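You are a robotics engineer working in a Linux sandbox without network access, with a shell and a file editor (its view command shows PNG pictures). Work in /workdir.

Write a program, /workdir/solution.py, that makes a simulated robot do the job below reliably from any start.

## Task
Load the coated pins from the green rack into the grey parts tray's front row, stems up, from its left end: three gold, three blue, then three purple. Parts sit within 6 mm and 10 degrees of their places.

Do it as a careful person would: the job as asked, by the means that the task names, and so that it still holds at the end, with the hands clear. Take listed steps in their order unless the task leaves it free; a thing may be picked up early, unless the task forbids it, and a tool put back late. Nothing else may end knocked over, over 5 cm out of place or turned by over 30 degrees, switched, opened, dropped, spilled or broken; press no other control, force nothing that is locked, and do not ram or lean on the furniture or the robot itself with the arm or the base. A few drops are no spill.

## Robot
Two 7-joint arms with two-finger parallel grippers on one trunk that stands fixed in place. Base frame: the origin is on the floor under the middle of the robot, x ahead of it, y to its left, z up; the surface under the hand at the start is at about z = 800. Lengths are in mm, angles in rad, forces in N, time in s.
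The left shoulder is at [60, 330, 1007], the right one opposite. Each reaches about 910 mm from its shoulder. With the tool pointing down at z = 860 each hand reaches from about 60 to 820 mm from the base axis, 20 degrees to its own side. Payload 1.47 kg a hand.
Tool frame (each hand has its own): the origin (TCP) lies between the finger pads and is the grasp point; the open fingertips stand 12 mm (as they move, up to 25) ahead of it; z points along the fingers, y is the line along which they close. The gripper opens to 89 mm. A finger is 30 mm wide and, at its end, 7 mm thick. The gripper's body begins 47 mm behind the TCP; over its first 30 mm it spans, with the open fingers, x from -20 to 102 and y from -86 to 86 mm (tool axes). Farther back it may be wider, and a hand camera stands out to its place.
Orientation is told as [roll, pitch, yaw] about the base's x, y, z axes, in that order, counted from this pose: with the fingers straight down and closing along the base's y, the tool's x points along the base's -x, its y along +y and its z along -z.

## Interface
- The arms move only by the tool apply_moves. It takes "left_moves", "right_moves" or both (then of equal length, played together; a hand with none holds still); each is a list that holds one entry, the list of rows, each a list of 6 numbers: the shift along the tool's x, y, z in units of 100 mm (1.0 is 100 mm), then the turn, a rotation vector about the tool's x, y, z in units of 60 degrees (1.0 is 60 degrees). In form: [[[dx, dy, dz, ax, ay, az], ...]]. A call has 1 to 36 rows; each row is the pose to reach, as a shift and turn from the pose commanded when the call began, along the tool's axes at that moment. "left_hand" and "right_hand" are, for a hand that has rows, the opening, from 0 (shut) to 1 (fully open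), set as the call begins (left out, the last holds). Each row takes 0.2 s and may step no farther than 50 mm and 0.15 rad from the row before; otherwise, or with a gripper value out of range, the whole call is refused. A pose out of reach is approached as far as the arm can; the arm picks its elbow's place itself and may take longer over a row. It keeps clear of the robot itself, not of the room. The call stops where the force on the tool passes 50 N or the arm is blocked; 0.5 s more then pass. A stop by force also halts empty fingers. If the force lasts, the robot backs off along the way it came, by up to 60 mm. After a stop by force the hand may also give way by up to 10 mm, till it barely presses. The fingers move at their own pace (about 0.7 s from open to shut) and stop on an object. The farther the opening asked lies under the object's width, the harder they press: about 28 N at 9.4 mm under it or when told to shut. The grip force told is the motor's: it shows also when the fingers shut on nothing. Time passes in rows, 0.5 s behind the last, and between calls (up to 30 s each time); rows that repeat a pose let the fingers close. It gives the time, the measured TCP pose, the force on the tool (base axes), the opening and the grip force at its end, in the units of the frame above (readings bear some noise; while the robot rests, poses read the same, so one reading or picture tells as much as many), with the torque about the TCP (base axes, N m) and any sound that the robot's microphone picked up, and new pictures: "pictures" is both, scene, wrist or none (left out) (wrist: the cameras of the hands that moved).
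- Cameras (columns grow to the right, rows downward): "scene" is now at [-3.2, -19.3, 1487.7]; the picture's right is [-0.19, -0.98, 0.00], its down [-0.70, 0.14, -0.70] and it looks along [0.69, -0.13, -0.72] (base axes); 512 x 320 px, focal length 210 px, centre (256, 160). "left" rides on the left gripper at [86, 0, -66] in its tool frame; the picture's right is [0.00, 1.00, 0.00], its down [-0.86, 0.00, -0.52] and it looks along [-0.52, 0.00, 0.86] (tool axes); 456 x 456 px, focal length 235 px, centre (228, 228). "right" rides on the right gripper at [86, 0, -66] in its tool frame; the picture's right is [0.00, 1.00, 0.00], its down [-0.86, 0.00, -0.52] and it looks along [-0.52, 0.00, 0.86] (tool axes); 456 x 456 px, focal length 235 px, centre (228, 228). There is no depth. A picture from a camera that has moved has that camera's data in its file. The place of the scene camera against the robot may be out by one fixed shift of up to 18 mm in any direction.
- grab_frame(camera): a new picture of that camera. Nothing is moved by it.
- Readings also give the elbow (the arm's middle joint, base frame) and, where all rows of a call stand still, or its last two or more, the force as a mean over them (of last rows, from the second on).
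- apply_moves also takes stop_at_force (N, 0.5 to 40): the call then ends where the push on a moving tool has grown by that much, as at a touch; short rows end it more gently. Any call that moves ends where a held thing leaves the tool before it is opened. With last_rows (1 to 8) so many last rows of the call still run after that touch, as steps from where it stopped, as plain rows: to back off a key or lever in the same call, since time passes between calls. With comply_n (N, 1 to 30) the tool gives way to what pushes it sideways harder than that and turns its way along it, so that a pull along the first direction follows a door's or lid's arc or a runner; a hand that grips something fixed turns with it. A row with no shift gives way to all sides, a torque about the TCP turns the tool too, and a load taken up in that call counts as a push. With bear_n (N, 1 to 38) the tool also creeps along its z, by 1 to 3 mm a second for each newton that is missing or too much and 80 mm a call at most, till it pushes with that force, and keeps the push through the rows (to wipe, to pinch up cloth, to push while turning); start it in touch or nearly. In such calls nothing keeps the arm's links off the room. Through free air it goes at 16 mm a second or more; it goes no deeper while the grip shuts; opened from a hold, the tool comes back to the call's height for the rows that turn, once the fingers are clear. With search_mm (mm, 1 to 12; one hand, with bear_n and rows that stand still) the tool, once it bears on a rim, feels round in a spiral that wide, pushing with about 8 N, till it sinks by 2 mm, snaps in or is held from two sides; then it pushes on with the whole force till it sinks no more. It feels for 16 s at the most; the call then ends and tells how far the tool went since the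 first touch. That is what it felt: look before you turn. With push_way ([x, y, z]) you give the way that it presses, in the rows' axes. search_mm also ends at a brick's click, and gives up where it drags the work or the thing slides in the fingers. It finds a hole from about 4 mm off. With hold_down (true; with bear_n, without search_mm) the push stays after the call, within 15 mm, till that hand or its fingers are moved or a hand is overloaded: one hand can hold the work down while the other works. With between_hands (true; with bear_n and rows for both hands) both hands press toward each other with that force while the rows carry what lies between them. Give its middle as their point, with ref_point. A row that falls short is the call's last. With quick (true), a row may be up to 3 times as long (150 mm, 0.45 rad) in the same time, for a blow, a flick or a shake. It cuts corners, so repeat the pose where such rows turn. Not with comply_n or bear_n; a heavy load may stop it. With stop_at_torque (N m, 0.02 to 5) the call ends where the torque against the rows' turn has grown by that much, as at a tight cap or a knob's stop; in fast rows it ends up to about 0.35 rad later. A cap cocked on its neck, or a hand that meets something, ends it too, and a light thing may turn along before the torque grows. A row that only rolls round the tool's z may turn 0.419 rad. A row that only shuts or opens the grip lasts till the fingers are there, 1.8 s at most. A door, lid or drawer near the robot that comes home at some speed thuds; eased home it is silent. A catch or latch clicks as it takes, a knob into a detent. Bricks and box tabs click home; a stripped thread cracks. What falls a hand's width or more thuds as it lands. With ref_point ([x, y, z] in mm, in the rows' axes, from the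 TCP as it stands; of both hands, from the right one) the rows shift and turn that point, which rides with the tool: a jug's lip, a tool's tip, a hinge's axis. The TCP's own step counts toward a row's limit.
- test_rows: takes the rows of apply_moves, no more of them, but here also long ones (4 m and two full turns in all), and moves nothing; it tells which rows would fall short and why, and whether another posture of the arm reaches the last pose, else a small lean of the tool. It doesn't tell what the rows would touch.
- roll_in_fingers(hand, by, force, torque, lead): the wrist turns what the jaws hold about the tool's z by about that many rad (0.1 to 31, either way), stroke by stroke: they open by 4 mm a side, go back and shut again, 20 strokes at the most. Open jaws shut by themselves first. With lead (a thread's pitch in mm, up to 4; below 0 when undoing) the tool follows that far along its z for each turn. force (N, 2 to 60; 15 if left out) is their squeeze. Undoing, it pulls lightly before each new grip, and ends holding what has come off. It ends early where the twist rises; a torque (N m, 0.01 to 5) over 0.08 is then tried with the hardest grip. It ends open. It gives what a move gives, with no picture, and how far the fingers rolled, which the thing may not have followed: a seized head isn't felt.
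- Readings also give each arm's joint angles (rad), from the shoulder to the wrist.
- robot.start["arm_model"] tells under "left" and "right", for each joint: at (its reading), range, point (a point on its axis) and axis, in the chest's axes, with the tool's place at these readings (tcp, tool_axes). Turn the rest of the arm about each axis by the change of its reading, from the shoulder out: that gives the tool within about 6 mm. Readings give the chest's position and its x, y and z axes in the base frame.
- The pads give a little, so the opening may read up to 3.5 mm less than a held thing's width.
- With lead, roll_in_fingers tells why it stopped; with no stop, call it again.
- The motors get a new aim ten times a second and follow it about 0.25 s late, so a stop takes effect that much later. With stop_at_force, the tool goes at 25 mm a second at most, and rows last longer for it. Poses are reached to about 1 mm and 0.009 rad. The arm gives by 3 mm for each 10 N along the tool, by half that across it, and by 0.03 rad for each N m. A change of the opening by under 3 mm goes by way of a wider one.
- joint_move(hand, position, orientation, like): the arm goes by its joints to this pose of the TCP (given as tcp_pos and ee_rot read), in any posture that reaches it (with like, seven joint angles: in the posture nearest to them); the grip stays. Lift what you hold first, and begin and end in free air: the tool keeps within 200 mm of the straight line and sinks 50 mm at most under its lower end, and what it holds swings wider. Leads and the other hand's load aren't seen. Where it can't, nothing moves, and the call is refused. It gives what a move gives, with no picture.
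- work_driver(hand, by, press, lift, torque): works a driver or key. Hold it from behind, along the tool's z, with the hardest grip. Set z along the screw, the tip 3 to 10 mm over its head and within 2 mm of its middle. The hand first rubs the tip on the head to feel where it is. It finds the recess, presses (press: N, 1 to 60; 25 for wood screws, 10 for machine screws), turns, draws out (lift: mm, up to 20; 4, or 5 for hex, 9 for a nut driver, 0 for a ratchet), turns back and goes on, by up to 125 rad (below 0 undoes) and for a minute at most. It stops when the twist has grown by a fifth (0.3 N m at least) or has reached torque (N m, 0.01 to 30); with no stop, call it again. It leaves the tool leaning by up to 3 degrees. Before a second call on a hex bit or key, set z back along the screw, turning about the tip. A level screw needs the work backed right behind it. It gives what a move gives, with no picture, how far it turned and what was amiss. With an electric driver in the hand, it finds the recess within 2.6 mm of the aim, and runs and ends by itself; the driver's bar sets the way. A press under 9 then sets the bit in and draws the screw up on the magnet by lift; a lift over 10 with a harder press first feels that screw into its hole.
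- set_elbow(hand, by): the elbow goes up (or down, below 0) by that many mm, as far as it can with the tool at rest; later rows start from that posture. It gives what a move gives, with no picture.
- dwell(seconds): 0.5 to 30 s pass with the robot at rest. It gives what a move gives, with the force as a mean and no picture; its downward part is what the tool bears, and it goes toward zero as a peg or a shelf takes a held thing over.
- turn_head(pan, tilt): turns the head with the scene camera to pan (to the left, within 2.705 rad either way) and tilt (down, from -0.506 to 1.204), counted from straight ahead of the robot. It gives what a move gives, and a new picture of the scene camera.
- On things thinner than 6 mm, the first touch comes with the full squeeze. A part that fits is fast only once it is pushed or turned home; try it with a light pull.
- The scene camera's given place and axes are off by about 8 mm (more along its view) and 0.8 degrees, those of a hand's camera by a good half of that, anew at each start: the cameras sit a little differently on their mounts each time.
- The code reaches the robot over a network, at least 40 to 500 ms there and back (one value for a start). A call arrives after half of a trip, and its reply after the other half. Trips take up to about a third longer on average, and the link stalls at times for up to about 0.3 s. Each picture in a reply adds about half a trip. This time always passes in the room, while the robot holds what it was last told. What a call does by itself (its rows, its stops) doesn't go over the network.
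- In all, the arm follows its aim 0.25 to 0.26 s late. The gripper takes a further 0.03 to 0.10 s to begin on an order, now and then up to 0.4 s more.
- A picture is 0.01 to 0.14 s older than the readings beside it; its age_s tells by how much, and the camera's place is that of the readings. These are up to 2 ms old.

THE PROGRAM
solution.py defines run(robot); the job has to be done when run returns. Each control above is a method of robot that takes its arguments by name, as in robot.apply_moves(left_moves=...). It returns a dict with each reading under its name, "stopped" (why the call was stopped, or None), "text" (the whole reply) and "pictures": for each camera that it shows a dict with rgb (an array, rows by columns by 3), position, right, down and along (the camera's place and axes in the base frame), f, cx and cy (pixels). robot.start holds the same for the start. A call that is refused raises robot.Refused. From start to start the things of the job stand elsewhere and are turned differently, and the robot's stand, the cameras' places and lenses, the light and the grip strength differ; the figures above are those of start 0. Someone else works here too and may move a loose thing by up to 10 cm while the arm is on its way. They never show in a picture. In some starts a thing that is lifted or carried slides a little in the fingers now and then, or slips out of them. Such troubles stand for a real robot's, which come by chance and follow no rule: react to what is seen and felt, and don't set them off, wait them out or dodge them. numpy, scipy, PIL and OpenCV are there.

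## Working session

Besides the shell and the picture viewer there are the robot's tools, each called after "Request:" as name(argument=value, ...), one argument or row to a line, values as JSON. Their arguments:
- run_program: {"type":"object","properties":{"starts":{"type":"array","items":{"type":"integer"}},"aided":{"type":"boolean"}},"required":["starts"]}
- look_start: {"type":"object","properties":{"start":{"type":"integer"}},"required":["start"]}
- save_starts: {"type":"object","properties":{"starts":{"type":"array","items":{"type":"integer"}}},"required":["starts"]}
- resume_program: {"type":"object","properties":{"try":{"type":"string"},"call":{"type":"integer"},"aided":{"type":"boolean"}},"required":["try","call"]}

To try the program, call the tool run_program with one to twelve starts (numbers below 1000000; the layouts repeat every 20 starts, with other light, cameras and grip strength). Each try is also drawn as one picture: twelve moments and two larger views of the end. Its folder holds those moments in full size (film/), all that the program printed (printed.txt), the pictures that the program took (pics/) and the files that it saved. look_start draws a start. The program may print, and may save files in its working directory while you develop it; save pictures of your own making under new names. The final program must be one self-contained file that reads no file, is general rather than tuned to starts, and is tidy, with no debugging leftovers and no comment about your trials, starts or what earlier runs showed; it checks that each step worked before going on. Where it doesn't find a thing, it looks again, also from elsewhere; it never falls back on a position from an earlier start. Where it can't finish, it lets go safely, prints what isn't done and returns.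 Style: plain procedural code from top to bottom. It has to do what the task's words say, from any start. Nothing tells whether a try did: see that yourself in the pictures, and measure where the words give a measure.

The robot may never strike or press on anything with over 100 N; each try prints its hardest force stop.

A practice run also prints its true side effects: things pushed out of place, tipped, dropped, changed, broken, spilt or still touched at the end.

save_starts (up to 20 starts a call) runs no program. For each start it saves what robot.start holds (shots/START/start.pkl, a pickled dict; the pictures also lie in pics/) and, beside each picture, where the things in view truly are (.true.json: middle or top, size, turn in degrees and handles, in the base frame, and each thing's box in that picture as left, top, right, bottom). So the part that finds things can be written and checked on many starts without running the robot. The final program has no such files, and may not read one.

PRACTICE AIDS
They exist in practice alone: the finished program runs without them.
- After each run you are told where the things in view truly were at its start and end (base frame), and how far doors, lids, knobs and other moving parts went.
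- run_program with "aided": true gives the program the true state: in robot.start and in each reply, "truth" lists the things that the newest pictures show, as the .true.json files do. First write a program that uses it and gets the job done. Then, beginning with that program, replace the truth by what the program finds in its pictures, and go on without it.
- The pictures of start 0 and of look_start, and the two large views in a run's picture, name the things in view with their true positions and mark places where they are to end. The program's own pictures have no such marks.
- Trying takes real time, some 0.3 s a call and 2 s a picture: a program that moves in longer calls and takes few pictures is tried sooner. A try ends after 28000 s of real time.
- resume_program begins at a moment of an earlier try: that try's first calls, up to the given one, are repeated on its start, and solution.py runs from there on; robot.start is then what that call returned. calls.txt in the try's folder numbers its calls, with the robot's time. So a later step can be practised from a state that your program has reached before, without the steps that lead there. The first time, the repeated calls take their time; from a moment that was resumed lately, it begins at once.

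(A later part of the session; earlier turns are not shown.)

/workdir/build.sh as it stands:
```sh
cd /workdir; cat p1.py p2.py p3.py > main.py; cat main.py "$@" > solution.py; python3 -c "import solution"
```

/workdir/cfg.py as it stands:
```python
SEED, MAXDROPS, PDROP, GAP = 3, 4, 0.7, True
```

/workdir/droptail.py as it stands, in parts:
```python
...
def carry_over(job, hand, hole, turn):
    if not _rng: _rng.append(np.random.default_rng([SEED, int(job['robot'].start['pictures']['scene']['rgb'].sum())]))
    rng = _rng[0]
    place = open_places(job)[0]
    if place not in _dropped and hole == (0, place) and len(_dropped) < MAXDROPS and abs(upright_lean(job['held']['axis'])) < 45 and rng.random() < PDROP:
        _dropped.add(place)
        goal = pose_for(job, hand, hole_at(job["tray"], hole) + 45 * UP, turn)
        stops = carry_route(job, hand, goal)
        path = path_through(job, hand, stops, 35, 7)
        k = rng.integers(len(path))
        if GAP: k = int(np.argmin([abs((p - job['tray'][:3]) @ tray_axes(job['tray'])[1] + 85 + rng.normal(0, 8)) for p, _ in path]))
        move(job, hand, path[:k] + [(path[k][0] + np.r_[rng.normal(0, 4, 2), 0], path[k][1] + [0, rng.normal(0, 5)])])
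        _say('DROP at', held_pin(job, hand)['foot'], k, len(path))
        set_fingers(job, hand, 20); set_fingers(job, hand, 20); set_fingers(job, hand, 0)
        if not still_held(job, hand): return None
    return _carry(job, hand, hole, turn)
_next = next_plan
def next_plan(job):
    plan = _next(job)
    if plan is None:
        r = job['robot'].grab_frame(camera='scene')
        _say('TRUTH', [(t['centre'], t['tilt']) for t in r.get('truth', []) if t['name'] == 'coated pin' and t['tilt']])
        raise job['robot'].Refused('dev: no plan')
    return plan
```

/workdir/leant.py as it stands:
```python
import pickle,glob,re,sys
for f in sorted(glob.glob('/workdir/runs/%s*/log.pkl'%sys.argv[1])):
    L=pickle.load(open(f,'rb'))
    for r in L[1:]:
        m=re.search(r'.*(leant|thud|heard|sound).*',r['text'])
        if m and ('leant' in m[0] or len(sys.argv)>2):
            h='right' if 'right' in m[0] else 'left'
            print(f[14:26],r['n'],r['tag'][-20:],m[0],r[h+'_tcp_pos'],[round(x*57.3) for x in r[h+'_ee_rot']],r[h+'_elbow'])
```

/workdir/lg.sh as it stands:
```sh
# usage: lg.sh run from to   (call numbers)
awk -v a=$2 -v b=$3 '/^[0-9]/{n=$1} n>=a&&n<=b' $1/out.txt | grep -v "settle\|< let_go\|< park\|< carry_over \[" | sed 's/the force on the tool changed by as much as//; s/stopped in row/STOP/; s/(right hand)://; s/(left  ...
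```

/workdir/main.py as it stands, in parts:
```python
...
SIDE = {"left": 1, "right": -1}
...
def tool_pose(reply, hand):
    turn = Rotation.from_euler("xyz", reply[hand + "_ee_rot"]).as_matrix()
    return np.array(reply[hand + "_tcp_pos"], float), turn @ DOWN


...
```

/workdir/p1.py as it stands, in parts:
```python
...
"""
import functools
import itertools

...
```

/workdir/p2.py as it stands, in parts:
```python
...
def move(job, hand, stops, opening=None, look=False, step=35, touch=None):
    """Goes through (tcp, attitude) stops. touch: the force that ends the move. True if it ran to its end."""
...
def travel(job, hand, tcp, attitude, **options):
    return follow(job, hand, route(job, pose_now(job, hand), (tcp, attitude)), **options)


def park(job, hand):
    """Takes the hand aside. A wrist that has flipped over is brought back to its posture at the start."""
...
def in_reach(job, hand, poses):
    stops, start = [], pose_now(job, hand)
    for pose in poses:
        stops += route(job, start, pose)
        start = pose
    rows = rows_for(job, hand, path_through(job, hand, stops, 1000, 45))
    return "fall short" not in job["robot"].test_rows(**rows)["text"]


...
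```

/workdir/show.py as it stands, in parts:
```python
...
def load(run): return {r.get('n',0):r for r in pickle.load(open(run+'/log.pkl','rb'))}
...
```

```bash
cd /workdir; sed -i 's/hole) + 45 \* UP/hole) + 52 * UP/' droptail.py; python3 - <<'E'
s=open('/workdir/droptail.py').read()
s=s.replace("        raise job['robot'].Refused('dev: no plan')\n","        _none[0] += 1\n        if _none[0] > 1: raise job['robot'].Refused('dev: no plan')\n    else: _none[0] = 0\n").replace("_next = next_plan\n","_next = next_plan\n_none = [0]\n")
open('/workdir/droptail.py','w').write(s)
E
echo "SEED, MAXDROPS, PDROP, GAP = 7, 5, 0.65, False" > cfg.py; sh build.sh devtail.py droptail.py cfg.py
```

```text
(no output)
```

Request:
run_program(
  starts=[4,5,6,7,8,9,10,11],
  aided=true,
)

```text
start 4: the program ran to its end; ended at 1151 s after 307 calls; force stops 0; side effects: none; picture: runs/028_start4/film.png
truly, at the start (base frame, mm): coated pin middle [612.0, 21.0, 840.0], turned -90.0 degrees; coated pin middle [544.0, 21.0, 840.0], turned -90.0 degrees; coated pin middle [680.0, 21.0, 840.0], turned -90.0 degrees; coated pin middle [578.0, 21.0, 840.0], turned -90.0 degrees; coated pin middle [646.0, 21.0, 840.0], turned -90.0 degrees; coated pin middle [544.0, -13.0, 840.0], turned -90.0 degrees; coated pin middle [578.0, -13.0, 840.0], turned -90.0 degrees; coated pin middle [646.0, -13.0, 840.0], turned -90.0 degrees; coated pin middle [612.0, -13.0, 840.0], turned -90.0 degrees; pin rack middle [615.0, 120.0, 812.0], turned -90.0 degrees; parts tray middle [660.0, -256.0, 820.0], turned -89.0 degrees; infeed rack middle [612.0, 4.0, 812.0], turned -90.0 degrees; steel pin middle [723.0, -240.0, 855.0], turned 152.0 degrees; steel pin middle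 [723.0, -220.0, 855.0], turned 115.0 degrees; steel pin middle [724.0, -260.0, 855.0], turned -171.0 degrees; steel pin middle [723.0, -199.0, 855.0], turned 78.0 degrees
truly, at the end (base frame, mm): coated pin middle [531.0, -183.0, 855.0], turned -171.0 degrees; coated pin middle [530.0, -142.0, 855.0], turned 30.0 degrees; coated pin middle [530.0, -163.0, 855.0], turned 0.0 degrees; coated pin middle [531.0, -224.0, 855.0], turned 11.0 degrees; coated pin middle [532.0, -243.0, 855.0], turned 0.0 degrees; coated pin middle [531.0, -203.0, 855.0], turned 38.0 degrees; coated pin middle [532.0, -264.0, 855.0], turned 12.0 degrees; coated pin middle [533.0, -305.0, 855.0], turned 0.0 degrees; coated pin middle [532.0, -284.0, 855.0], turned 83.0 degrees
All nine pins are seen in their places.

start 5: the program ran to its end; ended at 1449 s after 402 calls; force stops 0; side effects: none; picture: runs/028_start5/film.png
truly, at the start (base frame, mm): coated pin middle [612.0, 171.0, 840.0], turned -90.0 degrees; coated pin middle [544.0, 171.0, 840.0], turned -90.0 degrees; coated pin middle [680.0, 171.0, 840.0], turned -90.0 degrees; coated pin middle [578.0, 171.0, 840.0], turned -90.0 degrees; coated pin middle [646.0, 171.0, 840.0], turned -90.0 degrees; coated pin middle [544.0, 137.0, 840.0], turned -90.0 degrees; coated pin middle [578.0, 137.0, 840.0], turned -90.0 degrees; coated pin middle [646.0, 137.0, 840.0], turned -90.0 degrees; coated pin middle [612.0, 137.0, 840.0], turned -90.0 degrees; infeed rack middle [612.0, 154.0, 812.0], turned -90.0 degrees; parts tray middle [660.0, -106.0, 820.0], turned -89.0 degrees; pin rack middle [615.0, 270.0, 812.0], turned -90.0 degrees; steel pin middle [723.0, -49.0, 855.0], turned 78.0 degrees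; steel pin middle [722.0, -29.0, 855.0], turned 41.0 degrees; steel pin middle [723.0, -70.0, 855.0], turned 115.0 degrees; steel pin middle [722.0, -9.0, 855.0], turned 4.0 degrees
truly, at the end (base frame, mm): coated pin middle [531.0, -12.0, 855.0], turned 146.0 degrees; coated pin middle [530.0, 9.0, 855.0], turned -150.0 degrees; coated pin middle [531.0, -32.0, 855.0], turned -180.0 degrees; coated pin middle [532.0, -53.0, 855.0], turned -180.0 degrees; coated pin middle [532.0, -93.0, 855.0], turned 12.0 degrees; coated pin middle [531.0, -72.0, 855.0], turned 77.0 degrees; coated pin middle [532.0, -113.0, 855.0], turned 109.0 degrees; coated pin middle [533.0, -153.0, 855.0], turned -180.0 degrees; coated pin middle [533.0, -134.0, 855.0], turned 180.0 degrees; pin rack middle [615.0, 270.0, 812.0], turned -90.0 degrees
All nine pins are seen in their places.

start 6: the program ran to its end; ended at 677 s after 218 calls; force stops 0; side effects: none; picture: runs/028_start6/film.png
truly, at the start (base frame, mm): coated pin middle [662.0, 71.0, 840.0], turned -90.0 degrees; coated pin middle [594.0, 71.0, 840.0], turned -90.0 degrees; coated pin middle [730.0, 71.0, 840.0], turned -90.0 degrees; coated pin middle [628.0, 71.0, 840.0], turned -90.0 degrees; coated pin middle [696.0, 71.0, 840.0], turned -90.0 degrees; coated pin middle [594.0, 37.0, 840.0], turned -90.0 degrees; coated pin middle [628.0, 37.0, 840.0], turned -90.0 degrees; coated pin middle [696.0, 37.0, 840.0], turned -90.0 degrees; coated pin middle [662.0, 37.0, 840.0], turned -90.0 degrees; pin rack middle [665.0, 170.0, 812.0], turned -90.0 degrees; infeed rack middle [662.0, 54.0, 812.0], turned -90.0 degrees; parts tray middle [710.0, -206.0, 820.0], turned -89.0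 degrees
truly, at the end (base frame, mm): coated pin middle [580.0, -112.0, 855.0], turned 151.0 degrees; coated pin middle [580.0, -92.0, 855.0], turned 0.0 degrees; coated pin middle [581.0, -132.0, 855.0], turned 121.0 degrees; coated pin middle [582.0, -173.0, 855.0], turned -10.0 degrees; coated pin middle [582.0, -192.0, 855.0], turned -9.0 degrees; coated pin middle [581.0, -153.0, 855.0], turned -10.0 degrees; coated pin middle [582.0, -213.0, 855.0], turned 0.0 degrees; coated pin middle [584.0, -253.0, 855.0], turned 0.0 degrees; coated pin middle [583.0, -234.0, 855.0], turned 10.0 degrees
All nine pins are seen in their places.

start 7: the program ran to its end; ended at 1516 s after 419 calls; force stops 0; side effects: none; picture: runs/028_start7/film.png
truly, at the start (base frame, mm): coated pin middle [662.0, 171.0, 840.0], turned -90.0 degrees; coated pin middle [594.0, 171.0, 840.0], turned -90.0 degrees; coated pin middle [730.0, 171.0, 840.0], turned -90.0 degrees; coated pin middle [628.0, 171.0, 840.0], turned -90.0 degrees; coated pin middle [696.0, 171.0, 840.0], turned -90.0 degrees; coated pin middle [594.0, 137.0, 840.0], turned -90.0 degrees; coated pin middle [628.0, 137.0, 840.0], turned -90.0 degrees; coated pin middle [696.0, 137.0, 840.0], turned -90.0 degrees; coated pin middle [662.0, 137.0, 840.0], turned -90.0 degrees; pin rack middle [665.0, 270.0, 812.0], turned -90.0 degrees; infeed rack middle [662.0, 154.0, 812.0], turned -90.0 degrees; parts tray middle [710.0, -106.0, 820.0], turned -89.0 degrees
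truly, at the end (base frame, mm): coated pin middle [581.0, -32.0, 855.0], turned -11.0 degrees; coated pin middle [580.0, 9.0, 855.0], turned 99.0 degrees; coated pin middle [581.0, -12.0, 855.0], turned -180.0 degrees; coated pin middle [582.0, -52.0, 855.0], turned 180.0 degrees; coated pin middle [583.0, -73.0, 855.0], turned 56.0 degrees; coated pin middle [582.0, -93.0, 855.0], turned -11.0 degrees; coated pin middle [583.0, -114.0, 855.0], turned 180.0 degrees; coated pin middle [583.0, -153.0, 855.0], turned -180.0 degrees; coated pin middle [583.0, -133.0, 855.0], turned -180.0 degrees
All nine pins are seen in their places.

start 8: the program ran to its end; ended at 1210 s after 332 calls; force stops 0; side effects: none; picture: runs/028_start8/film.png
truly, at the start (base frame, mm): coated pin middle [612.0, 21.0, 840.0], turned -90.0 degrees; coated pin middle [544.0, 21.0, 840.0], turned -90.0 degrees; coated pin middle [680.0, 21.0, 840.0], turned -90.0 degrees; coated pin middle [578.0, 21.0, 840.0], turned -90.0 degrees; coated pin middle [646.0, 21.0, 840.0], turned -90.0 degrees; coated pin middle [544.0, -13.0, 840.0], turned -90.0 degrees; coated pin middle [578.0, -13.0, 840.0], turned -90.0 degrees; coated pin middle [646.0, -13.0, 840.0], turned -90.0 degrees; coated pin middle [612.0, -13.0, 840.0], turned -90.0 degrees; pin rack middle [615.0, 120.0, 812.0], turned -90.0 degrees; infeed rack middle [612.0, 4.0, 812.0], turned -90.0 degrees; parts tray middle [660.0, -256.0, 820.0], turned -89.0 degrees
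truly, at the end (base frame, mm): coated pin middle [530.0, -142.0, 855.0], turned 103.0 degrees; coated pin middle [530.0, -163.0, 855.0], turned 169.0 degrees; coated pin middle [531.0, -183.0, 855.0], turned 0.0 degrees; coated pin middle [531.0, -224.0, 855.0], turned 12.0 degrees; coated pin middle [578.0, -88.0, 806.0], turned -77.0 degrees; coated pin middle [531.0, -203.0, 855.0], turned -101.0 degrees; coated pin middle [578.0, -13.0, 840.0], turned -90.0 degrees; coated pin middle [646.0, -13.0, 840.0], turned -90.0 degrees; coated pin middle [612.0, -13.0, 840.0], turned -90.0 degrees
Not done, as a call was refused (dev: no plan). Still open, counted from the left: place 6 (blue), place 7 (purple), place 8 (purple), place 9 (purple)

start 9: the program ran to its end; ended at 1038 s after 325 calls; force stops 0; side effects: none; picture: runs/028_start9/film.png
truly, at the start (base frame, mm): coated pin middle [612.0, 171.0, 840.0], turned -90.0 degrees; coated pin middle [544.0, 171.0, 840.0], turned -90.0 degrees; coated pin middle [680.0, 171.0, 840.0], turned -90.0 degrees; coated pin middle [578.0, 171.0, 840.0], turned -90.0 degrees; coated pin middle [646.0, 171.0, 840.0], turned -90.0 degrees; coated pin middle [544.0, 137.0, 840.0], turned -90.0 degrees; coated pin middle [578.0, 137.0, 840.0], turned -90.0 degrees; coated pin middle [646.0, 137.0, 840.0], turned -90.0 degrees; coated pin middle [612.0, 137.0, 840.0], turned -90.0 degrees; infeed rack middle [612.0, 154.0, 812.0], turned -90.0 degrees; parts tray middle [660.0, -106.0, 820.0], turned -89.0 degrees; pin rack middle [615.0, 270.0, 812.0], turned -90.0 degrees; steel pin middle [723.0, -69.0, 855.0], turned 115.0 degrees; steel pin middle [723.0, -90.0, 855.0], turned 152.0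 degrees; steel pin middle [723.0, -49.0, 855.0], turned 78.0 degrees; steel pin middle [724.0, -110.0, 855.0], turned -171.0 degrees
truly, at the end (base frame, mm): coated pin middle [530.0, -11.0, 855.0], turned 33.0 degrees; coated pin middle [530.0, 9.0, 855.0], turned 173.0 degrees; coated pin middle [531.0, -31.0, 855.0], turned -164.0 degrees; coated pin middle [532.0, -72.0, 855.0], turned 33.0 degrees; coated pin middle [533.0, -92.0, 855.0], turned 123.0 degrees; coated pin middle [531.0, -52.0, 855.0], turned 168.0 degrees; coated pin middle [533.0, -113.0, 855.0], turned -170.0 degrees; coated pin middle [533.0, -153.0, 855.0], turned 180.0 degrees; coated pin middle [533.0, -133.0, 855.0], turned -180.0 degrees; pin rack middle [615.0, 270.0, 812.0], turned -90.0 degrees
All nine pins are seen in their places.

start 10: the program ran to its end; ended at 595 s after 175 calls; force stops 0; side effects: none; picture: runs/028_start10/film.png
truly, at the start (base frame, mm): coated pin middle [662.0, 71.0, 840.0], turned -90.0 degrees; coated pin middle [594.0, 71.0, 840.0], turned -90.0 degrees; coated pin middle [730.0, 71.0, 840.0], turned -90.0 degrees; coated pin middle [628.0, 71.0, 840.0], turned -90.0 degrees; coated pin middle [696.0, 71.0, 840.0], turned -90.0 degrees; coated pin middle [594.0, 37.0, 840.0], turned -90.0 degrees; coated pin middle [628.0, 37.0, 840.0], turned -90.0 degrees; coated pin middle [696.0, 37.0, 840.0], turned -90.0 degrees; coated pin middle [662.0, 37.0, 840.0], turned -90.0 degrees; parts tray middle [710.0, -206.0, 820.0], turned -89.0 degrees
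truly, at the end (base frame, mm): coated pin middle [580.0, -112.0, 855.0], turned -2.0 degrees; coated pin middle [581.0, -92.0, 855.0], turned -11.0 degrees; coated pin middle [581.0, -132.0, 855.0], turned 58.0 degrees; coated pin middle [628.0, 71.0, 840.0], turned -90.0 degrees; coated pin middle [696.0, 71.0, 840.0], turned -90.0 degrees; coated pin middle [582.0, -194.0, 855.0], turned 45.0 degrees; coated pin middle [628.0, 37.0, 840.0], turned -90.0 degrees; coated pin middle [696.0, 37.0, 840.0], turned -90.0 degrees; coated pin middle [662.0, 37.0, 840.0], turned -90.0 degrees
The hand could not be taken aside (it found no way there; nothing moved).
Not done, as a call was refused (it found no way there; nothing moved). Still open, counted from the left: place 4 (blue), place 5 (blue), place 6 (blue), place 7 (purple), place 8 (purple), place 9 (purple)

start 11: the program ran to its end; ended at 905 s after 266 calls; force stops 0; side effects: none; picture: runs/028_start11/film.png
truly, at the start (base frame, mm): coated pin middle [662.0, 171.0, 840.0], turned -90.0 degrees; coated pin middle [594.0, 171.0, 840.0], turned -90.0 degrees; coated pin middle [730.0, 171.0, 840.0], turned -90.0 degrees; coated pin middle [628.0, 171.0, 840.0], turned -90.0 degrees; coated pin middle [696.0, 171.0, 840.0], turned -90.0 degrees; coated pin middle [594.0, 137.0, 840.0], turned -90.0 degrees; coated pin middle [628.0, 137.0, 840.0], turned -90.0 degrees; coated pin middle [696.0, 137.0, 840.0], turned -90.0 degrees; coated pin middle [662.0, 137.0, 840.0], turned -90.0 degrees; parts tray middle [710.0, -106.0, 820.0], turned -89.0 degrees
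truly, at the end (base frame, mm): coated pin middle [580.0, 9.0, 855.0], turned 180.0 degrees; coated pin middle [582.0, -32.0, 855.0], turned -79.0 degrees; coated pin middle [581.0, -11.0, 855.0], turned -57.0 degrees; coated pin middle [581.0, -73.0, 855.0], turned 126.0 degrees; coated pin middle [582.0, -93.0, 855.0], turned 133.0 degrees; coated pin middle [582.0, -52.0, 855.0], turned 180.0 degrees; coated pin middle [582.0, -113.0, 855.0], turned -179.0 degrees; coated pin middle [584.0, -154.0, 855.0], turned -180.0 degrees; coated pin middle [583.0, -134.0, 855.0], turned -180.0 degrees
All nine pins are seen in their places.
```

```bash
cd /workdir; python3 sm.py 028 | sed 's/,-0.0\]/]/g; s/,0.0\]/]/g'; python3 leant.py 028; grep TRUTH runs/028_*/out.txt; sh lg.sh runs/028_start10 168 180 200;  python3 - <<'E'
import pickle,numpy as np
L=pickle.load(open('/workdir/runs/028_start10/log.pkl','rb'))
print(L[0]['right_joint angles'])
for r in L[-9:]: print(r['n'],r['right_joint angles'],r['right_elbow'],r['right_tcp_pos'],np.degrees(r['right_ee_rot']).round())
E
```

```text
028_start4 307 
   31 DROP at [570.7,-161.3,921.3] 18 24 seatX34 nostray NOPLAN54 g[543.1,-136.6,846.1][-57.4,81.9]0.78 plan(23.5,r,None) lay73 putX73 g[339.5,-85.3,805.9][100.0,-0.2]0.78 plan(23.01,r,(0 2)) E 
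   102 DROP at [579.5,-176.8,920.1] 12 23 seatX105 nostray 
   131 DROP at [589.1,-151.9,921.8] 8 24 seatX134 b[628.9,-149.7,846.5][100.0,2.2]0.85 lay154 putX154 b[338.9,-86.5,805.9][100.0,0.8]0.83 plan(40.28,r,(0 6)) E putX175 nostray 
   214 DROP at [574.1,-224.7,920.9] 16 23 seatX217 p[582.6,-186.1,847.6][13.8,99.0]0.91 plan(39.38,r,(0 8)) putX240 nostray 
   267 DROP at [569.7,-274.9,919.8] 19 23 seatX270 nostray
028_start5 402 
   30 DROP at [592.2,26.9,920.9] 7 25 seatX33 g[613.9,-10.7,846.6][77.4,-63.3]0.86 lay56 putX56 g[339.0,64.7,806.5][100.0,0.7]0.78 plan(21.4,l,(0 1)) E 
   99 DROP at [540.3,136.5,924.2] 2 23 seatX102 b[530.9,73.6,806.5][-98.8,15.5]0.94 plan(26.26,l,None) lay147 putX147 b[337.8,62.6,806.5][100.0,0.3]0.84 plan(40.27,l,(0 6)) putX167 nostray 
   182 DROP at [529.6,-72.9,923.8] 11 17 seatX185 b[583.4,-59.9,847.1][78.1,-62.4]0.88 lay218 putX218 b[338.5,65.0,806.5][100.0,0.4]0.82 plan(40.27,l,(0 6)) putX238 nostray 
   265 DROP at [621.3,107.4,923.1] 4 24 seatX268 b[551.4,110.4,806.5][-100.0,1.5]0.96 drag285 b[509.5,112.0,806.5][-100.0,1.7]0.94 lay302 putX302 b[338.2,64.8,806.5][100.0,0.9]0.80 plan(40.28,l,(0 7)) putX322 nostray 
   350 DROP at [580.3,-81.7,920.5] 16 23 seatX353 nostray
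028_start6 218 plan(16.52,r,(0 2)) 
   55 DROP at [633.8,-73.9,923.0] 6 24 seatX58 nostray 
   84 DROP at [582.5,-180.4,889.2] 24 25 seatX87 b[585.6,-161.0,863.3][12.3,38.3,91.6]0.87 plan(12.02,r,(2 0)) w putX113 b[586.6,-161.6,862.8][13.8,35.3,92.5]0.87 
   142 DROP at [626.6,-114.0,921.6] 8 19 seatX145 nostray plan(13.77,r,(0 5))
028_start7 419 
   18 DROP at [623.7,11.6,920.9] 21 25 seatX21 g[623.5,46.1,846.1][0.8,100.0]0.85 plan(27.24,l,(0 0)) E 
   51 DROP at [654.8,109.5,921.8] 4 24 seatX54 g[628.8,109.4,805.6][-100.0,-2.4]0.94 drag80 g[560.7,107.9,805.6][-100.0,-2.5]0.90 drag107 g[558.5,108.2,805.6][-100.0,-1.6]0.88 plan(54.03,l,(0 4)) putX132 nostray 
   147 DROP at [582.4,-55.0,920.0] 10 17 seatX150 g[573.9,-32.0,846.3][-21.9,97.6]0.88 plan(15.27,l,None) lay167 putX167 g[389.9,61.9,805.6][100.0,0.6]0.80 plan(22.98,l,(0 2)) E 
   197 DROP at [607.9,111.2,922.1] 3 24 seatX200 b[646.9,95.8,805.6][99.0,14.0]0.82 
   226 DROP at [681.6,169.9,920.6] 2 23 seatX229 b[726.1,181.5,829.3][99.6,9.4]0.80 b[645.8,95.8,805.6][98.9,15.0]0.84 lay249 putX249 b[389.0,65.4,805.6][100.0,0.5]0.81 b[645.9,95.7,805.6][99.0,14.4]0.85 plan(40.28,l,(0 6)) putX272 b[645.9,95.8,805.6][99.0,14.1]0.84 drag302 b[605.9,102.0,805.6][98.7,16.0]0.80 drag316 b[545.0,90.1,805.6][98.9,14.5]0.83 lay336 putX336 b[389.1,64.4,805.6][100.0,0.2]0.81 plan(40.27,l,(0 7)) E putX357 nostray
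028_start8 332 
   31 DROP at [567.2,-155.9,920.2] 21 24 seatX34 g[542.2,-155.4,846.4][-10.9,99.4]0.84 putX66 g[542.4,-155.5,846.0][-11.8,99.3]0.88 plan(23.07,r,(0 0)) 
   82 SLIP [542.3, -149.4, 891.8] takeX84 g[539.7,-155.5,845.9][-12.4,99.2]0.88 plan(25.38,r,(0 0)) 
   137 DROP at [566.7,-201.8,920.4] 19 23 seatX140 b[537.5,-202.2,845.6][-100.0,-0.2]0.97 plan(44.22,r,(0 3)) 
   153 SLIP [492.9, -202.6, 880.1] takeX155 b[535.9,-202.2,845.4][-100.0,1.2]0.95 plan(50.97,r,(0 5)) E W putX181 nostray 
   208 DROP at [577.6,-179.1,921.2] 13 25 seatX211 b[610.6,-156.5,845.8][82.8,56.1]0.89 
   231 SLIP [534.4, -135.9, 964.4] lay233 putX233 b[609.7,-164.8,845.6][83.5,55.0]0.89 lay256 putX256 b[339.4,-81.6,805.3][100.0,0.2]0.82 plan(40.27,r,(0 6)) E putX277 nostray 
   304 DROP at [612.0,-66.2,919.5] 5 24 seatX307 b[578.6,-88.6,805.4][-97.6,-21.8]0.95 NOPLAN318 b[578.5,-88.6,805.4][-97.8,-21.0]0.96 NOPLAN330
028_start9 325 
   18 DROP at [585.6,-6.2,921.1] 9 24 seatX21 nostray 
   47 DROP at [565.2,-2.4,919.4] 19 24 seatX50 g[559.7,-42.5,844.5][4.1,-99.9]0.87 lay67 putX67 g[339.8,64.7,805.2][100.0,0.4]0.81 plan(21.39,l,(0 1)) E 
   109 DROP at [580.1,-10.0,919.6] 9 23 seatX112 nostray 
   138 DROP at [577.2,-14.0,921.2] 10 24 seatX141 b[553.7,17.2,845.0][-57.3,81.9]0.88 plan(14.5,l,None) lay158 putX158 b[340.4,64.5,805.2][100.0,-0.8]0.81 plan(40.28,l,(0 6)) putX178 nostray 
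   205 DROP at [565.4,-55.7,922.4] 17 24 seatX208 b[573.7,-85.7,846.0][25.5,-96.7]0.89 lay238 putX238 b[340.9,67.2,805.2][100.0,-0.6]0.84 plan(40.28,l,(0 7)) putX258 nostray W
028_start10 173 
   19 DROP at [603.6,71.3,861.9] 0 24 seatX22 nostray W 
   53 DROP at [642.7,-74.6,919.5] 7 24 seatX56 nostray plan(16.16,r,(0 2)) 
   82 DROP at [633.1,-112.0,913.9] 17 24 seatX85 nostray 
   111 DROP at [617.6,-48.5,920.4] 5 23 seatX114 b[658.0,-48.4,845.4][100.0,0.6]0.85 lay134 putX134 b[389.1,-36.1,805.4][100.0,-0.5]0.79 plan(40.27,r,(0 5)) takeX148 b[469.4,5.5,805.4][100.0,-0.6]0.80 plan(40.28,r,(0 5)) putX171
028_start11 266 
   18 DROP at [605.4,111.7,922.5] 4 25 seatX21 g[645.7,113.6,806.0][100.0,1.3]0.84 
   47 DROP at [632.9,-10.1,920.1] 16 25 seatX50 g[643.8,113.7,806.0][100.0,2.2]0.92 g[657.9,-42.3,846.4][57.2,-82.1]0.85 lay67 putX67 g[643.8,113.4,806.0][100.0,2.4]0.90 g[390.2,64.5,806.0][100.0,-0.5]0.81 plan(21.39,l,(0 1)) E drag97 g[572.2,108.5,806.0][100.0,2.1]0.85 plan(12.35,l,None) lay114 putX114 g[389.9,64.6,806.0][100.0,-0.2]0.81 plan(22.94,l,(0 2)) E 
   156 DROP at [599.6,-49.1,920.1] 16 23 seatX159 nostray 
   185 DROP at [601.6,-46.0,921.0] 15 23 seatX188 nostray 
   214 DROP at [630.6,-12.7,919.1] 8 22 seatX217 nostray
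runs/028_start4/out.txt:TRUTH (((543.0 -137.0 846.0) 90))
runs/028_start8/out.txt:TRUTH (((578.0 -88.0 806.0) 90))
runs/028_start8/out.txt:TRUTH (((578.0 -88.0 806.0) 90))
168 put/seat r t 578.9 [560.1,-193.9,863.9] F [-1.3,0.6,9.8] op 12.0 28.0  
169 put/seat r t 580.3 [558.4,-194.2,864.2] F [0.3,0.5,1.0] op 12.0 27.7  
  < seat True
170 put/let_go r t 582.0 [558.4,-194.3,864.2] F [-0.4,0.4,0.6] op 19.7 0.1  
171 put/let_go r t 584.1 [557.7,-194.8,914.1] F [-0.4,-0.8,0.1] op 19.7 0.2  
  < put (False 0.95)
172 locate_tray/park r t 592.7 [300.5,-330.1,1121.8] F [0.1,1.2,-0.5] op 19.7 0.1  
173 park r t 594.9 [300.4,-330.0,1121.9] F [0.1,1.1,0.4] op 19.7 0.0  
[1.018, -0.48, -0.372, 2.126, -0.169, 1.47, -2.438]
165 [-0.522, -0.283, 0.761, 2.372, -2.379, 0.166, 2.655] [38.2, -277.3, 1298.1] [559.0, -193.4, 1008.7] [  0.  65. 180.]
166 [-0.456, -0.07, 0.778, 2.463, -2.491, 0.456, 2.728] [91.7, -304.7, 1300.3] [560.3, -193.1, 931.1] [  0.  65. 180.]
167 [-0.433, 0.094, 0.778, 2.499, -2.552, 0.642, 2.737] [131.9, -324.2, 1295.4] [559.7, -194.3, 882.7] [  0.  65. 180.]
168 [-0.417, 0.175, 0.771, 2.517, -2.587, 0.752, 2.745] [158.2, -331.9, 1289.6] [560.1, -193.9, 863.9] [ -0.  66. 180.]
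169 [-0.419, 0.164, 0.771, 2.515, -2.578, 0.726, 2.742] [152.2, -329.1, 1291.2] [558.4, -194.2, 864.2] [ -0.  65. 180.]
170 [-0.419, 0.164, 0.773, 2.515, -2.578, 0.726, 2.742] [152.2, -329.1, 1291.2] [558.4, -194.3, 864.2] [ -0.  65. 180.]
171 [-0.435, -0.026, 0.768, 2.487, -2.515, 0.52, 2.742] [104.4, -312.3, 1300.2] [557.7, -194.8, 914.1] [   1.   65. -180.]
172 [2.192, 0.382, -2.501, 1.888, -2.923, -1.567, -0.349] [42.4, -256.1, 1296.2] [300.5, -330.1, 1121.8] [-0.  0.  0.]
173 [2.19, 0.384, -2.501, 1.888, -2.923, -1.567, -0.349] [44.5, -254.0, 1291.3] [300.4, -330.0, 1121.9] [-0.  0.  0.]
```

```bash
cd /workdir; grep -h UNFLIP runs/02[3-8]*/out.txt | wc -l; grep -c UNFLIP runs/02[4-8]*/out.txt | grep -v ":0"; sed -n 168,176p runs/028_start10/calls.txt; python3 - <<'E'
import pickle,glob,numpy as np
for f in sorted(glob.glob('/workdir/runs/02[4-8]*/log.pkl')):
    L=pickle.load(open(f,'rb'))[1:]
    for i,r in enumerate(L):
        if r['tag'].endswith('put/let_go') and L[i-1]['tag'].endswith('put/let_go'):
            h='left' if 'left_moves' in r['args'] else 'right'
            e=np.degrees(r[h+'_ee_rot'])
            if abs(e[1])>45:
                print(f[14:25],r['n'],h[0],e.round()[1:],np.round(r[h+'_joint angles'],1),np.round(r[h+'_elbow']),'->',np.round(L[i+1][h+'_joint angles'][4:],1))
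E
```

```text
2
168 578.9 s apply_moves
169 580.3 s apply_moves
170 582.0 s apply_moves
171 584.1 s apply_moves
172 592.7 s apply_moves
173 594.9 s apply_moves
024_start0/ 48 r [  65. -180.] [-1.  -0.7  1.7  2.8  0.3 -0.5  0.7] [   8. -133. 1223.] -> [-0.6  2.  -2.2]
024_start0/ 126 r [  65. -136.] [-1.6  1.1  1.6  2.8  0.2 -0.4 -1.4] [ 109. -592. 1142.] -> [-0.5  2.  -2.3]
024_start0/ 190 r [  65. -135.] [ 1.3 -0.6 -1.3  2.6  1.7  0.3 -2.6] [  68. -503. 1250.] -> [-0.4  1.8 -2.6]
024_start0/ 237 r [  56. -136.] [-2.   0.6  1.9  2.6  1.2  0.3 -2.1] [  50. -476. 1269.] -> [-0.4  1.8 -2.6]
024_start1/ 112 l [  66. -136.] [ 0.8  0.8  0.4  1.4 -1.3  1.7  2.3] [ 212.  139. 1176.] -> [-0.2  0.8 -0.4]
024_start2/ 59 r [  65. -179.] [ 0.7  0.1 -0.1  2.4 -2.2  0.6  2.5] [ 126. -282. 1298.] -> [-0.7  2.3 -1.9]
024_start2/ 103 r [ 66. -90.] [-0.2  0.4  0.2  1.9  1.2  1.3 -2.3] [ 232. -359. 1249.] -> [-0.1  1.7 -3.1]
024_start2/ 137 r [  65. -135.] [ 0.   0.   0.1  2.4  2.1  0.7 -2.5] [ 126. -323. 1296.] -> [-0.1  1.7 -3. ]
024_start3/ 121 l [  66. -136.] [ 1.   0.8  0.1  1.4 -1.1  1.5  2.2] [ 198.  129. 1176.] -> [-0.3  0.8 -0.3]
024_start3/ 171 l [  66. -136.] [ 1.   0.9  0.   1.2 -1.1  1.6  2.1] [ 202.  117. 1155.] -> [-0.3  0.8 -0.4]
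025_start1/ 116 l [  65. -180.] [ 1.2  0.5 -0.2  1.9 -1.6  0.8  2.2] [ 137.  170. 1248.] -> [-0.7  2.2 -2. ]
025_start1/ 171 l [ 66. 180.] [ 1.2  0.5 -0.2  1.9 -1.6  0.8  2.3] [ 131.  168. 1245.] -> [-0.7  2.3 -1.9]
025_start1/ 254 l [ 65. 180.] [ 1.3  0.6 -0.3  1.8 -1.4  0.8  2.2] [ 130.  140. 1225.] -> [-0.7  2.2 -2. ]
025_start3/ 123 l [ 65. 179.] [-1.7 -0.6  2.5  1.8 -1.4  0.6  2.2] [ 113.  128. 1220.] -> [-0.7  2.3 -1.9]
025_start3/ 191 l [ 65. 180.] [ 0.5  0.6  0.6  1.7 -1.8  1.1  2.1] [ 229.  201. 1216.] -> [-0.4  1.8 -2.6]
026_start50 267 l [ 65. 179.] [ 1.4  0.7 -0.6  1.7 -1.3  0.6  2.1] [ 120.  112. 1199.] -> [-0.6  2.2 -2.1]
028_start10 171 r [  65. -180.] [-0.4 -0.   0.8  2.5 -2.5  0.5  2.7] [ 104. -312. 1300.] -> [-2.9 -1.6 -0.3]
028_start11 88 l [  60. -135.] [ 0.6  0.7  0.5  1.5 -1.3  1.6  2.2] [ 236.  181. 1192.] -> [-0.   0.9 -0.7]
028_start11 135 l [  55. -135.] [ 1.2  0.7 -0.4  1.4 -0.7  1.3  2. ] [ 159.  120. 1192.] -> [-0.5  1.  -0.3]
028_start4/ 94 r [  55. -135.] [-1.6  0.8  1.7  2.8  0.2 -0.3 -1.2] [ 117. -532. 1222.] -> [-0.5  2.  -2.3]
028_start4/ 175 r [  65. -179.] [-2.1  0.4  2.2  2.7 -2.6  0.6  2.4] [  55. -435. 1284.] -> [-0.7  2.3 -1.9]
028_start4/ 240 r [  66. -180.] [-2.3 -0.2  2.4  2.9  0.  -1.1  0.2] [ 154. -274. 1284.] -> [-0.5  1.9 -2.4]
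028_start5/ 77 l [  60. -134.] [-1.6 -0.7  2.5  1.6 -0.7  1.2  2.1] [ 104.  112. 1207.] -> [-0.8  1.2 -0.1]
028_start5/ 167 l [ 66. 180.] [ 0.4  0.5  0.7  2.  -1.8  1.2  2.2] [ 212.  227. 1244.] -> [-0.6  2.2 -2.1]
028_start5/ 238 l [ 65. 180.] [ 1.   0.4  0.   2.  -1.7  0.9  2.3] [ 151.  192. 1256.] -> [-0.7  2.2 -2. ]
028_start5/ 322 l [ 65. 179.] [ 1.6  0.6 -0.7  1.9 -1.4  0.6  2.2] [  88.  142. 1236.] -> [-0.7  2.3 -1.8]
028_start7/ 42 l [ 65. 180.] [-1.3 -0.6  1.9  2.1 -1.8  0.2  2.6] [  63.  141. 1237.] -> [-0.7  2.3 -1.8]
028_start7/ 132 l [-47.  -0.] [-1.7 -0.5  2.4  2.  -0.8  0.3 -1.6] [ 115.  169. 1251.] -> [-0.5  1.9 -2.4]
028_start7/ 188 l [  56. -136.] [ 1.   0.7 -0.   1.4 -1.   1.4  2.1] [ 193.  140. 1194.] -> [-0.2  0.9 -0.5]
028_start7/ 272 l [ 65. 179.] [ 1.   0.5 -0.1  1.9 -1.7  0.8  2.2] [ 157.  180. 1241.] -> [-0.6  2.1 -2.1]
028_start7/ 357 l [ 66. 180.] [ 1.3  0.6 -0.4  1.8 -1.5  0.7  2.2] [ 140.  146. 1226.] -> [-0.7  2.2 -2. ]
028_start8/ 104 r [  55. -180.] [-1.9  0.2  2.4  2.6 -2.   0.5  2.2] [  89. -357. 1303.] -> [-0.7  2.3 -1.9]
028_start8/ 181 r [ 65. 180.] [-2.   0.5  2.2  2.7 -2.5  0.6  2.3] [  51. -445. 1280.] -> [-0.7  2.3 -1.9]
028_start8/ 277 r [  65. -180.] [-1.6 -0.6  1.8  2.9 -0.  -1.   0.6] [ 116. -167. 1251.] -> [-0.4  1.8 -2.5]
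028_start9/ 88 l [  60. -135.] [ 0.7  0.6  0.4  1.6 -1.2  1.6  2.3] [ 207.  176. 1214.] -> [-0.3  0.9 -0.5]
028_start9/ 178 l [ 66. 179.] [ 0.7  0.4  0.3  2.  -1.7  1.   2.3] [ 171.  206. 1256.] -> [-0.7  2.2 -2. ]
028_start9/ 258 l [ 66. 179.] [ 1.1  0.5 -0.1  1.9 -1.6  0.9  2.3] [ 143.  176. 1246.] -> [-0.7  2.2 -2. ]
```

```bash
cd /workdir; cat > exp.py <<'E'

def run(robot):
    h='right'; q0=[1.018, -0.48, -0.372, 2.126, -0.169, 1.47, -2.438]
    job = dict(robot=robot, reply=robot.start, hand=h, turn=dict(left=0.0, right=0.0), error={}, aim={hand: tool_pose(robot.start, hand) for hand in SIDE},
               tray=np.array([580,-92,840,0]), held=None)
    def st(tag): print(tag, np.round(job['reply'][h+'_joint angles'],2), np.round(job['reply'][h+'_elbow']), np.round(job['reply'][h+'_tcp_pos']), job['reply']['stopped'])
    st('start')
    q=np.array(job['reply'][h+'_joint angles'])
    own=np.r_[q[:4], 0, -q[5], -2.6]
    for tag,pos,ori,like in (('own',[300,-330,1120],[0,0,0],own),('turned',[300,-330,1120],[0,0,-1.57],np.r_[own[:6],-1]),('low',[330,-300,1000],[0,0,0],q0),('far',[450,-200,1130],[0,0,0],q0)):
        try:
            job['reply']=robot.joint_move(hand=h,position=pos,orientation=ori,like=[float(x) for x in like]); st(tag); return
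        except robot.Refused as e: print(tag,'refused',e)
    move(job,h,[(np.array([380,-250,1100.]),(180,0)),(np.array([480,-250,1050.]),(180,45))]); st('steep')
    try:
        job['reply']=robot.joint_move(hand=h,position=[300,-330,1120],orientation=[0,0,0],like=q0); st('after')
    except robot.Refused as e: print('refused',e)
E
sh build.sh exp.py
```

```text
(no output)
```

Request:
resume_program(
  try="028_start10",
  call=172,
  aided=true,
)

```text
start 10: the program ran to its end; ended at 583 s after 1 calls; force stops 0; side effects: none; picture: runs/029_start10/film.png
truly, at the start (base frame, mm): coated pin middle [662.0, 71.0, 840.0], turned -90.0 degrees; coated pin middle [594.0, 71.0, 840.0], turned -90.0 degrees; coated pin middle [730.0, 71.0, 840.0], turned -90.0 degrees; coated pin middle [628.0, 71.0, 840.0], turned -90.0 degrees; coated pin middle [696.0, 71.0, 840.0], turned -90.0 degrees; coated pin middle [594.0, 37.0, 840.0], turned -90.0 degrees; coated pin middle [628.0, 37.0, 840.0], turned -90.0 degrees; coated pin middle [696.0, 37.0, 840.0], turned -90.0 degrees; coated pin middle [662.0, 37.0, 840.0], turned -90.0 degrees; parts tray middle [710.0, -206.0, 820.0], turned -89.0 degrees
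truly, at the end (base frame, mm): coated pin middle [677.0, -110.0, 846.0], turned -137.0 degrees; coated pin middle [543.0, 65.0, 806.0], turned -94.0 degrees; coated pin middle [581.0, -132.0, 855.0], turned 56.0 degrees; coated pin middle [628.0, 71.0, 840.0], turned -90.0 degrees; coated pin middle [696.0, 71.0, 840.0], turned -90.0 degrees; coated pin middle [646.0, -50.0, 846.0], turned -89.0 degrees; coated pin middle [628.0, 37.0, 840.0], turned -90.0 degrees; coated pin middle [696.0, 37.0, 840.0], turned -90.0 degrees; coated pin middle [662.0, 37.0, 840.0], turned -90.0 degrees
start [-0.98 -0.42  0.65  1.91 -2.9  -1.57 -0.37] [  42. -247. 1291.] [ 297. -328. 1120.] None
own [ 0.17 -0.78 -0.09  2.24 -0.07  1.68 -3.05] [-103. -363. 1253.] [ 300. -330. 1120.] None
```

```bash
cd /workdir; ls runs | tail -3; grep -n "def park" -A 10 p2.py; grep -n "52 \* UP\|170 if\|BAY_" p1.py p2.py p3.py; tail -5 solution.py | cut -c1-120
```

```text
028_start8
028_start9
029_start10
96:def park(job, hand):
97-    """Takes the hand aside. A wrist that has flipped over is brought back to its posture at the start."""
98-    spot, posture = [300, 330 * SIDE[hand], 1120], job["robot"].start[hand + "_joint angles"]
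99-    travel(job, hand, np.array(spot), (0, 0))
100-    if np.abs(np.subtract(job["reply"][hand + "_joint angles"], posture))[4:].max() > 1.8:
101-        job["reply"] = job["robot"].joint_move(hand=hand, position=spot, orientation=[0, 0, 0], like=posture)
102-        job["turn"][hand], job["aim"][hand] = 0.0, tool_pose(job["reply"], hand)
103-
104-
105-def current_view(job, hand):
106-    if hand not in job["reply"]["pictures"]:
p1.py:47:BAY_MIDDLE, BAY_HALF = -70, 325  # the wrist's room between the door posts, to the right of the first hole
p2.py:77:    height = job["tray"][2] + (170 if max(abs(start[1][1]), abs(goal[1][1])) > STEEP else 125 if job["held"] else 90)
p2.py:330:    off_middle = abs((wrist - job["tray"][:3]) @ tray_axes(job["tray"])[1] - BAY_MIDDLE)
p2.py:332:    if spare < 12 or not -10 < attitude[0] - bearing < 320 or off_middle + abs(attitude[1]) > BAY_HALF:
p3.py:119:        stops = carry_route(job, hand, pose_for(job, hand, hole_at(job["tray"], hole) + 52 * UP, turn))
        except robot.Refused as e: print(tag,'refused',e)
    move(job,h,[(np.array([380,-250,1100.]),(180,0)),(np.array([480,-250,1050.]),(180,45))]); st('steep')
    try:
        job['reply']=robot.joint_move(hand=h,position=[300,-330,1120],orientation=[0,0,0],like=q0); st('after')
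    except robot.Refused as e: print('refused',e)
```

```bash
cd /workdir; python3 - <<'E'
s=open('p2.py').read()
old=s[s.index('def park('):s.index('def current_view')]
new='''def park(job, hand):
    """Takes the hand aside. A wrist that has flipped over is brought back, if the arm finds a way."""
    robot, joints, spot = job["robot"], hand + "_joint angles", [300, 330 * SIDE[hand], 1120]
    travel(job, hand, np.array(spot), (0, 0))
    wrist = list(robot.start[joints][4:])
    for arm in (job["reply"][joints][:4], robot.start[joints][:4]):
        if np.abs(np.subtract(job["reply"][joints][4:], wrist)).max() > 1.8:
            with contextlib.suppress(robot.Refused):
                job["reply"] = robot.joint_move(hand=hand, position=spot, orientation=[0, 0, 0], like=list(arm) + wrist)
                job["turn"][hand], job["aim"][hand] = 0.0, tool_pose(job["reply"], hand)


'''
open('p2.py','w').write(s.replace(old,new))
s=open('p1.py').read()
open('p1.py','w').write(s.replace('import functools\n','import contextlib\nimport functools\n'))
E
cat > exp.py <<'E'

def run(robot):
    h='right'; q0=[1.018, -0.48, -0.372, 2.126, -0.169, 1.47, -2.438]
    reply=dict(robot.start)
    class P:
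        start=dict(robot.start, **{'right_joint angles': q0}); Refused=robot.Refused
        def __getattr__(s,n): return getattr(robot,n)
    job = dict(robot=P(), reply=reply, hand=h, turn=dict(left=0.0, right=0.0), error={}, aim={hand: tool_pose(robot.start, hand) for hand in SIDE},
               tray=np.array([580,-92,840,0]), held=None)
    def st(tag): print(tag, np.round(job['reply'][h+'_joint angles'],2), np.round(job['reply'][h+'_elbow']), np.round(job['reply'][h+'_tcp_pos']), job['reply']['stopped'], 'leant' in job['reply']['text'])
    st('start'); park(job,h); st('parked')
    travel(job,h,np.array([550,-150,990.]),(180,30)); st('overhead')
    travel(job,h,np.array([390,-40,900.]),(180,-25)); st('back lean')
    park(job,h); st('parked')
E
sh build.sh exp.py
```

```text
(no output)
```

Request:
resume_program(
  try="028_start10",
  call=172,
  aided=true,
)

```text
start 10: the program ran to its end; ended at 603 s after 5 calls; force stops 0; side effects: none; picture: runs/030_start10/film.png
truly, at the start (base frame, mm): coated pin middle [662.0, 71.0, 840.0], turned -90.0 degrees; coated pin middle [594.0, 71.0, 840.0], turned -90.0 degrees; coated pin middle [730.0, 71.0, 840.0], turned -90.0 degrees; coated pin middle [628.0, 71.0, 840.0], turned -90.0 degrees; coated pin middle [696.0, 71.0, 840.0], turned -90.0 degrees; coated pin middle [594.0, 37.0, 840.0], turned -90.0 degrees; coated pin middle [628.0, 37.0, 840.0], turned -90.0 degrees; coated pin middle [696.0, 37.0, 840.0], turned -90.0 degrees; coated pin middle [662.0, 37.0, 840.0], turned -90.0 degrees; parts tray middle [710.0, -206.0, 820.0], turned -89.0 degrees
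truly, at the end (base frame, mm): coated pin middle [677.0, -110.0, 846.0], turned -137.0 degrees; coated pin middle [543.0, 65.0, 806.0], turned -94.0 degrees; coated pin middle [581.0, -132.0, 855.0], turned 56.0 degrees; coated pin middle [628.0, 71.0, 840.0], turned -90.0 degrees; coated pin middle [696.0, 71.0, 840.0], turned -90.0 degrees; coated pin middle [646.0, -50.0, 846.0], turned -89.0 degrees; coated pin middle [628.0, 37.0, 840.0], turned -90.0 degrees; coated pin middle [696.0, 37.0, 840.0], turned -90.0 degrees; coated pin middle [662.0, 37.0, 840.0], turned -90.0 degrees
start [-0.98 -0.42  0.65  1.91 -2.9  -1.57 -0.37] [  42. -247. 1291.] [ 297. -328. 1120.] None False
parked [ 0.17 -0.78 -0.09  2.24 -0.07  1.68 -3.04] [-107. -365. 1253.] [ 300. -330. 1120.] None False
overhead [-0.34 -0.17  0.72  2.31 -0.18  0.48  0.53] [  62. -294. 1303.] [ 550. -149.  991.] None False
back lean [-0.17  0.36  0.85  1.92  0.01  1.32  0.69] [ 200. -314. 1270.] [389. -40. 900.] None False
parked [ 0.39 -0.81 -0.22  2.24 -0.16  1.7  -2.92] [ -98. -406. 1247.] [ 300. -331. 1120.] None False
```

```bash
cd /workdir; python3 - <<'E'
s=open('p2.py').read()
old='''    return "fall short" not in job["robot"].test_rows(**rows)["text"]
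'''
new='''    with contextlib.suppress(job["robot"].Refused):
        return "fall short" not in job["robot"].test_rows(**rows)["text"]
    return False
'''
assert old in s
open('p2.py','w').write(s.replace(old,new))
E
sh build.sh; python3 -m pyflakes solution.py 2>&1 | head; python3 - <<'E'
import ast,re
src=open('/workdir/solution.py').read(); t=ast.parse(src)
names=[n.name for n in t.body if isinstance(n,ast.FunctionDef)]+[x.id for n in t.body if isinstance(n,ast.Assign) for tt in n.targets for x in ast.walk(tt) if isinstance(x,ast.Name)]
print('unused:',[n for n in names if len(re.findall(r'\b'+n+r'\b',src))<2])
for f in [n for n in t.body if isinstance(n,ast.FunctionDef)]:
    used={x.id for x in ast.walk(f) if isinstance(x,ast.Name) and isinstance(x.ctx,ast.Load)}
    st={x.id for x in ast.walk(f) if isinstance(x,ast.Name) and isinstance(x.ctx,ast.Store)}|{a.arg for a in f.args.args}
    if st-used-{'_'}: print(f.name,'unused locals',st-used-{'_'})
    if st&set(names): print(f.name,'shadows',st&set(names))
print(len(src.split('\n')),max(map(len,src.split('\n'))), re.findall(r'open\(|pickle|truth|DEV|start \d',src))
E
grep -n '#' solution.py | grep -v -- '-----'
```

```text
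python3.13: No module named pyflakes
unused: ['run']
clearance shadows {'outside'}
drag_plan shadows {'move'}
1396 138 []
22:# The robot.
27:OVERHEAD, STEEP, STEEPEST = (180, 30), 45, 66  # leaning farther, the wrist can touch the bench
30:FINGER = ((7, (16.5, FINGERTIP)), (13.3, (-15.5, 16.5)), (18.5, (-21.5, -15.5)), (27, (-29.5, -21.5)), (43, (-45, -29.5)))  # thickness, z
31:GIVE = 0.6  # mm for each N of push
33:# A pin, measured from its foot.
40:# The tray. Its pose is x, y, z and yaw of the front row's left hole.
45:HANDLE = np.array([(0, 198), (40, 198), (55, 176), (66, 173)])  # half a handle, from the tray's middle
48:BAY_MIDDLE, BAY_HALF = -70, 325  # the wrist's room between the door posts, to the right of the first hole
50:# Planning.
51:CROWDED = 50.0  # a pin this near another may be in the gripper's way
52:OTHER_HAND = 25  # the cost of changing hands
766:# Obstacles are upright columns: x, y, half length, half width, yaw, rounding and top.
```

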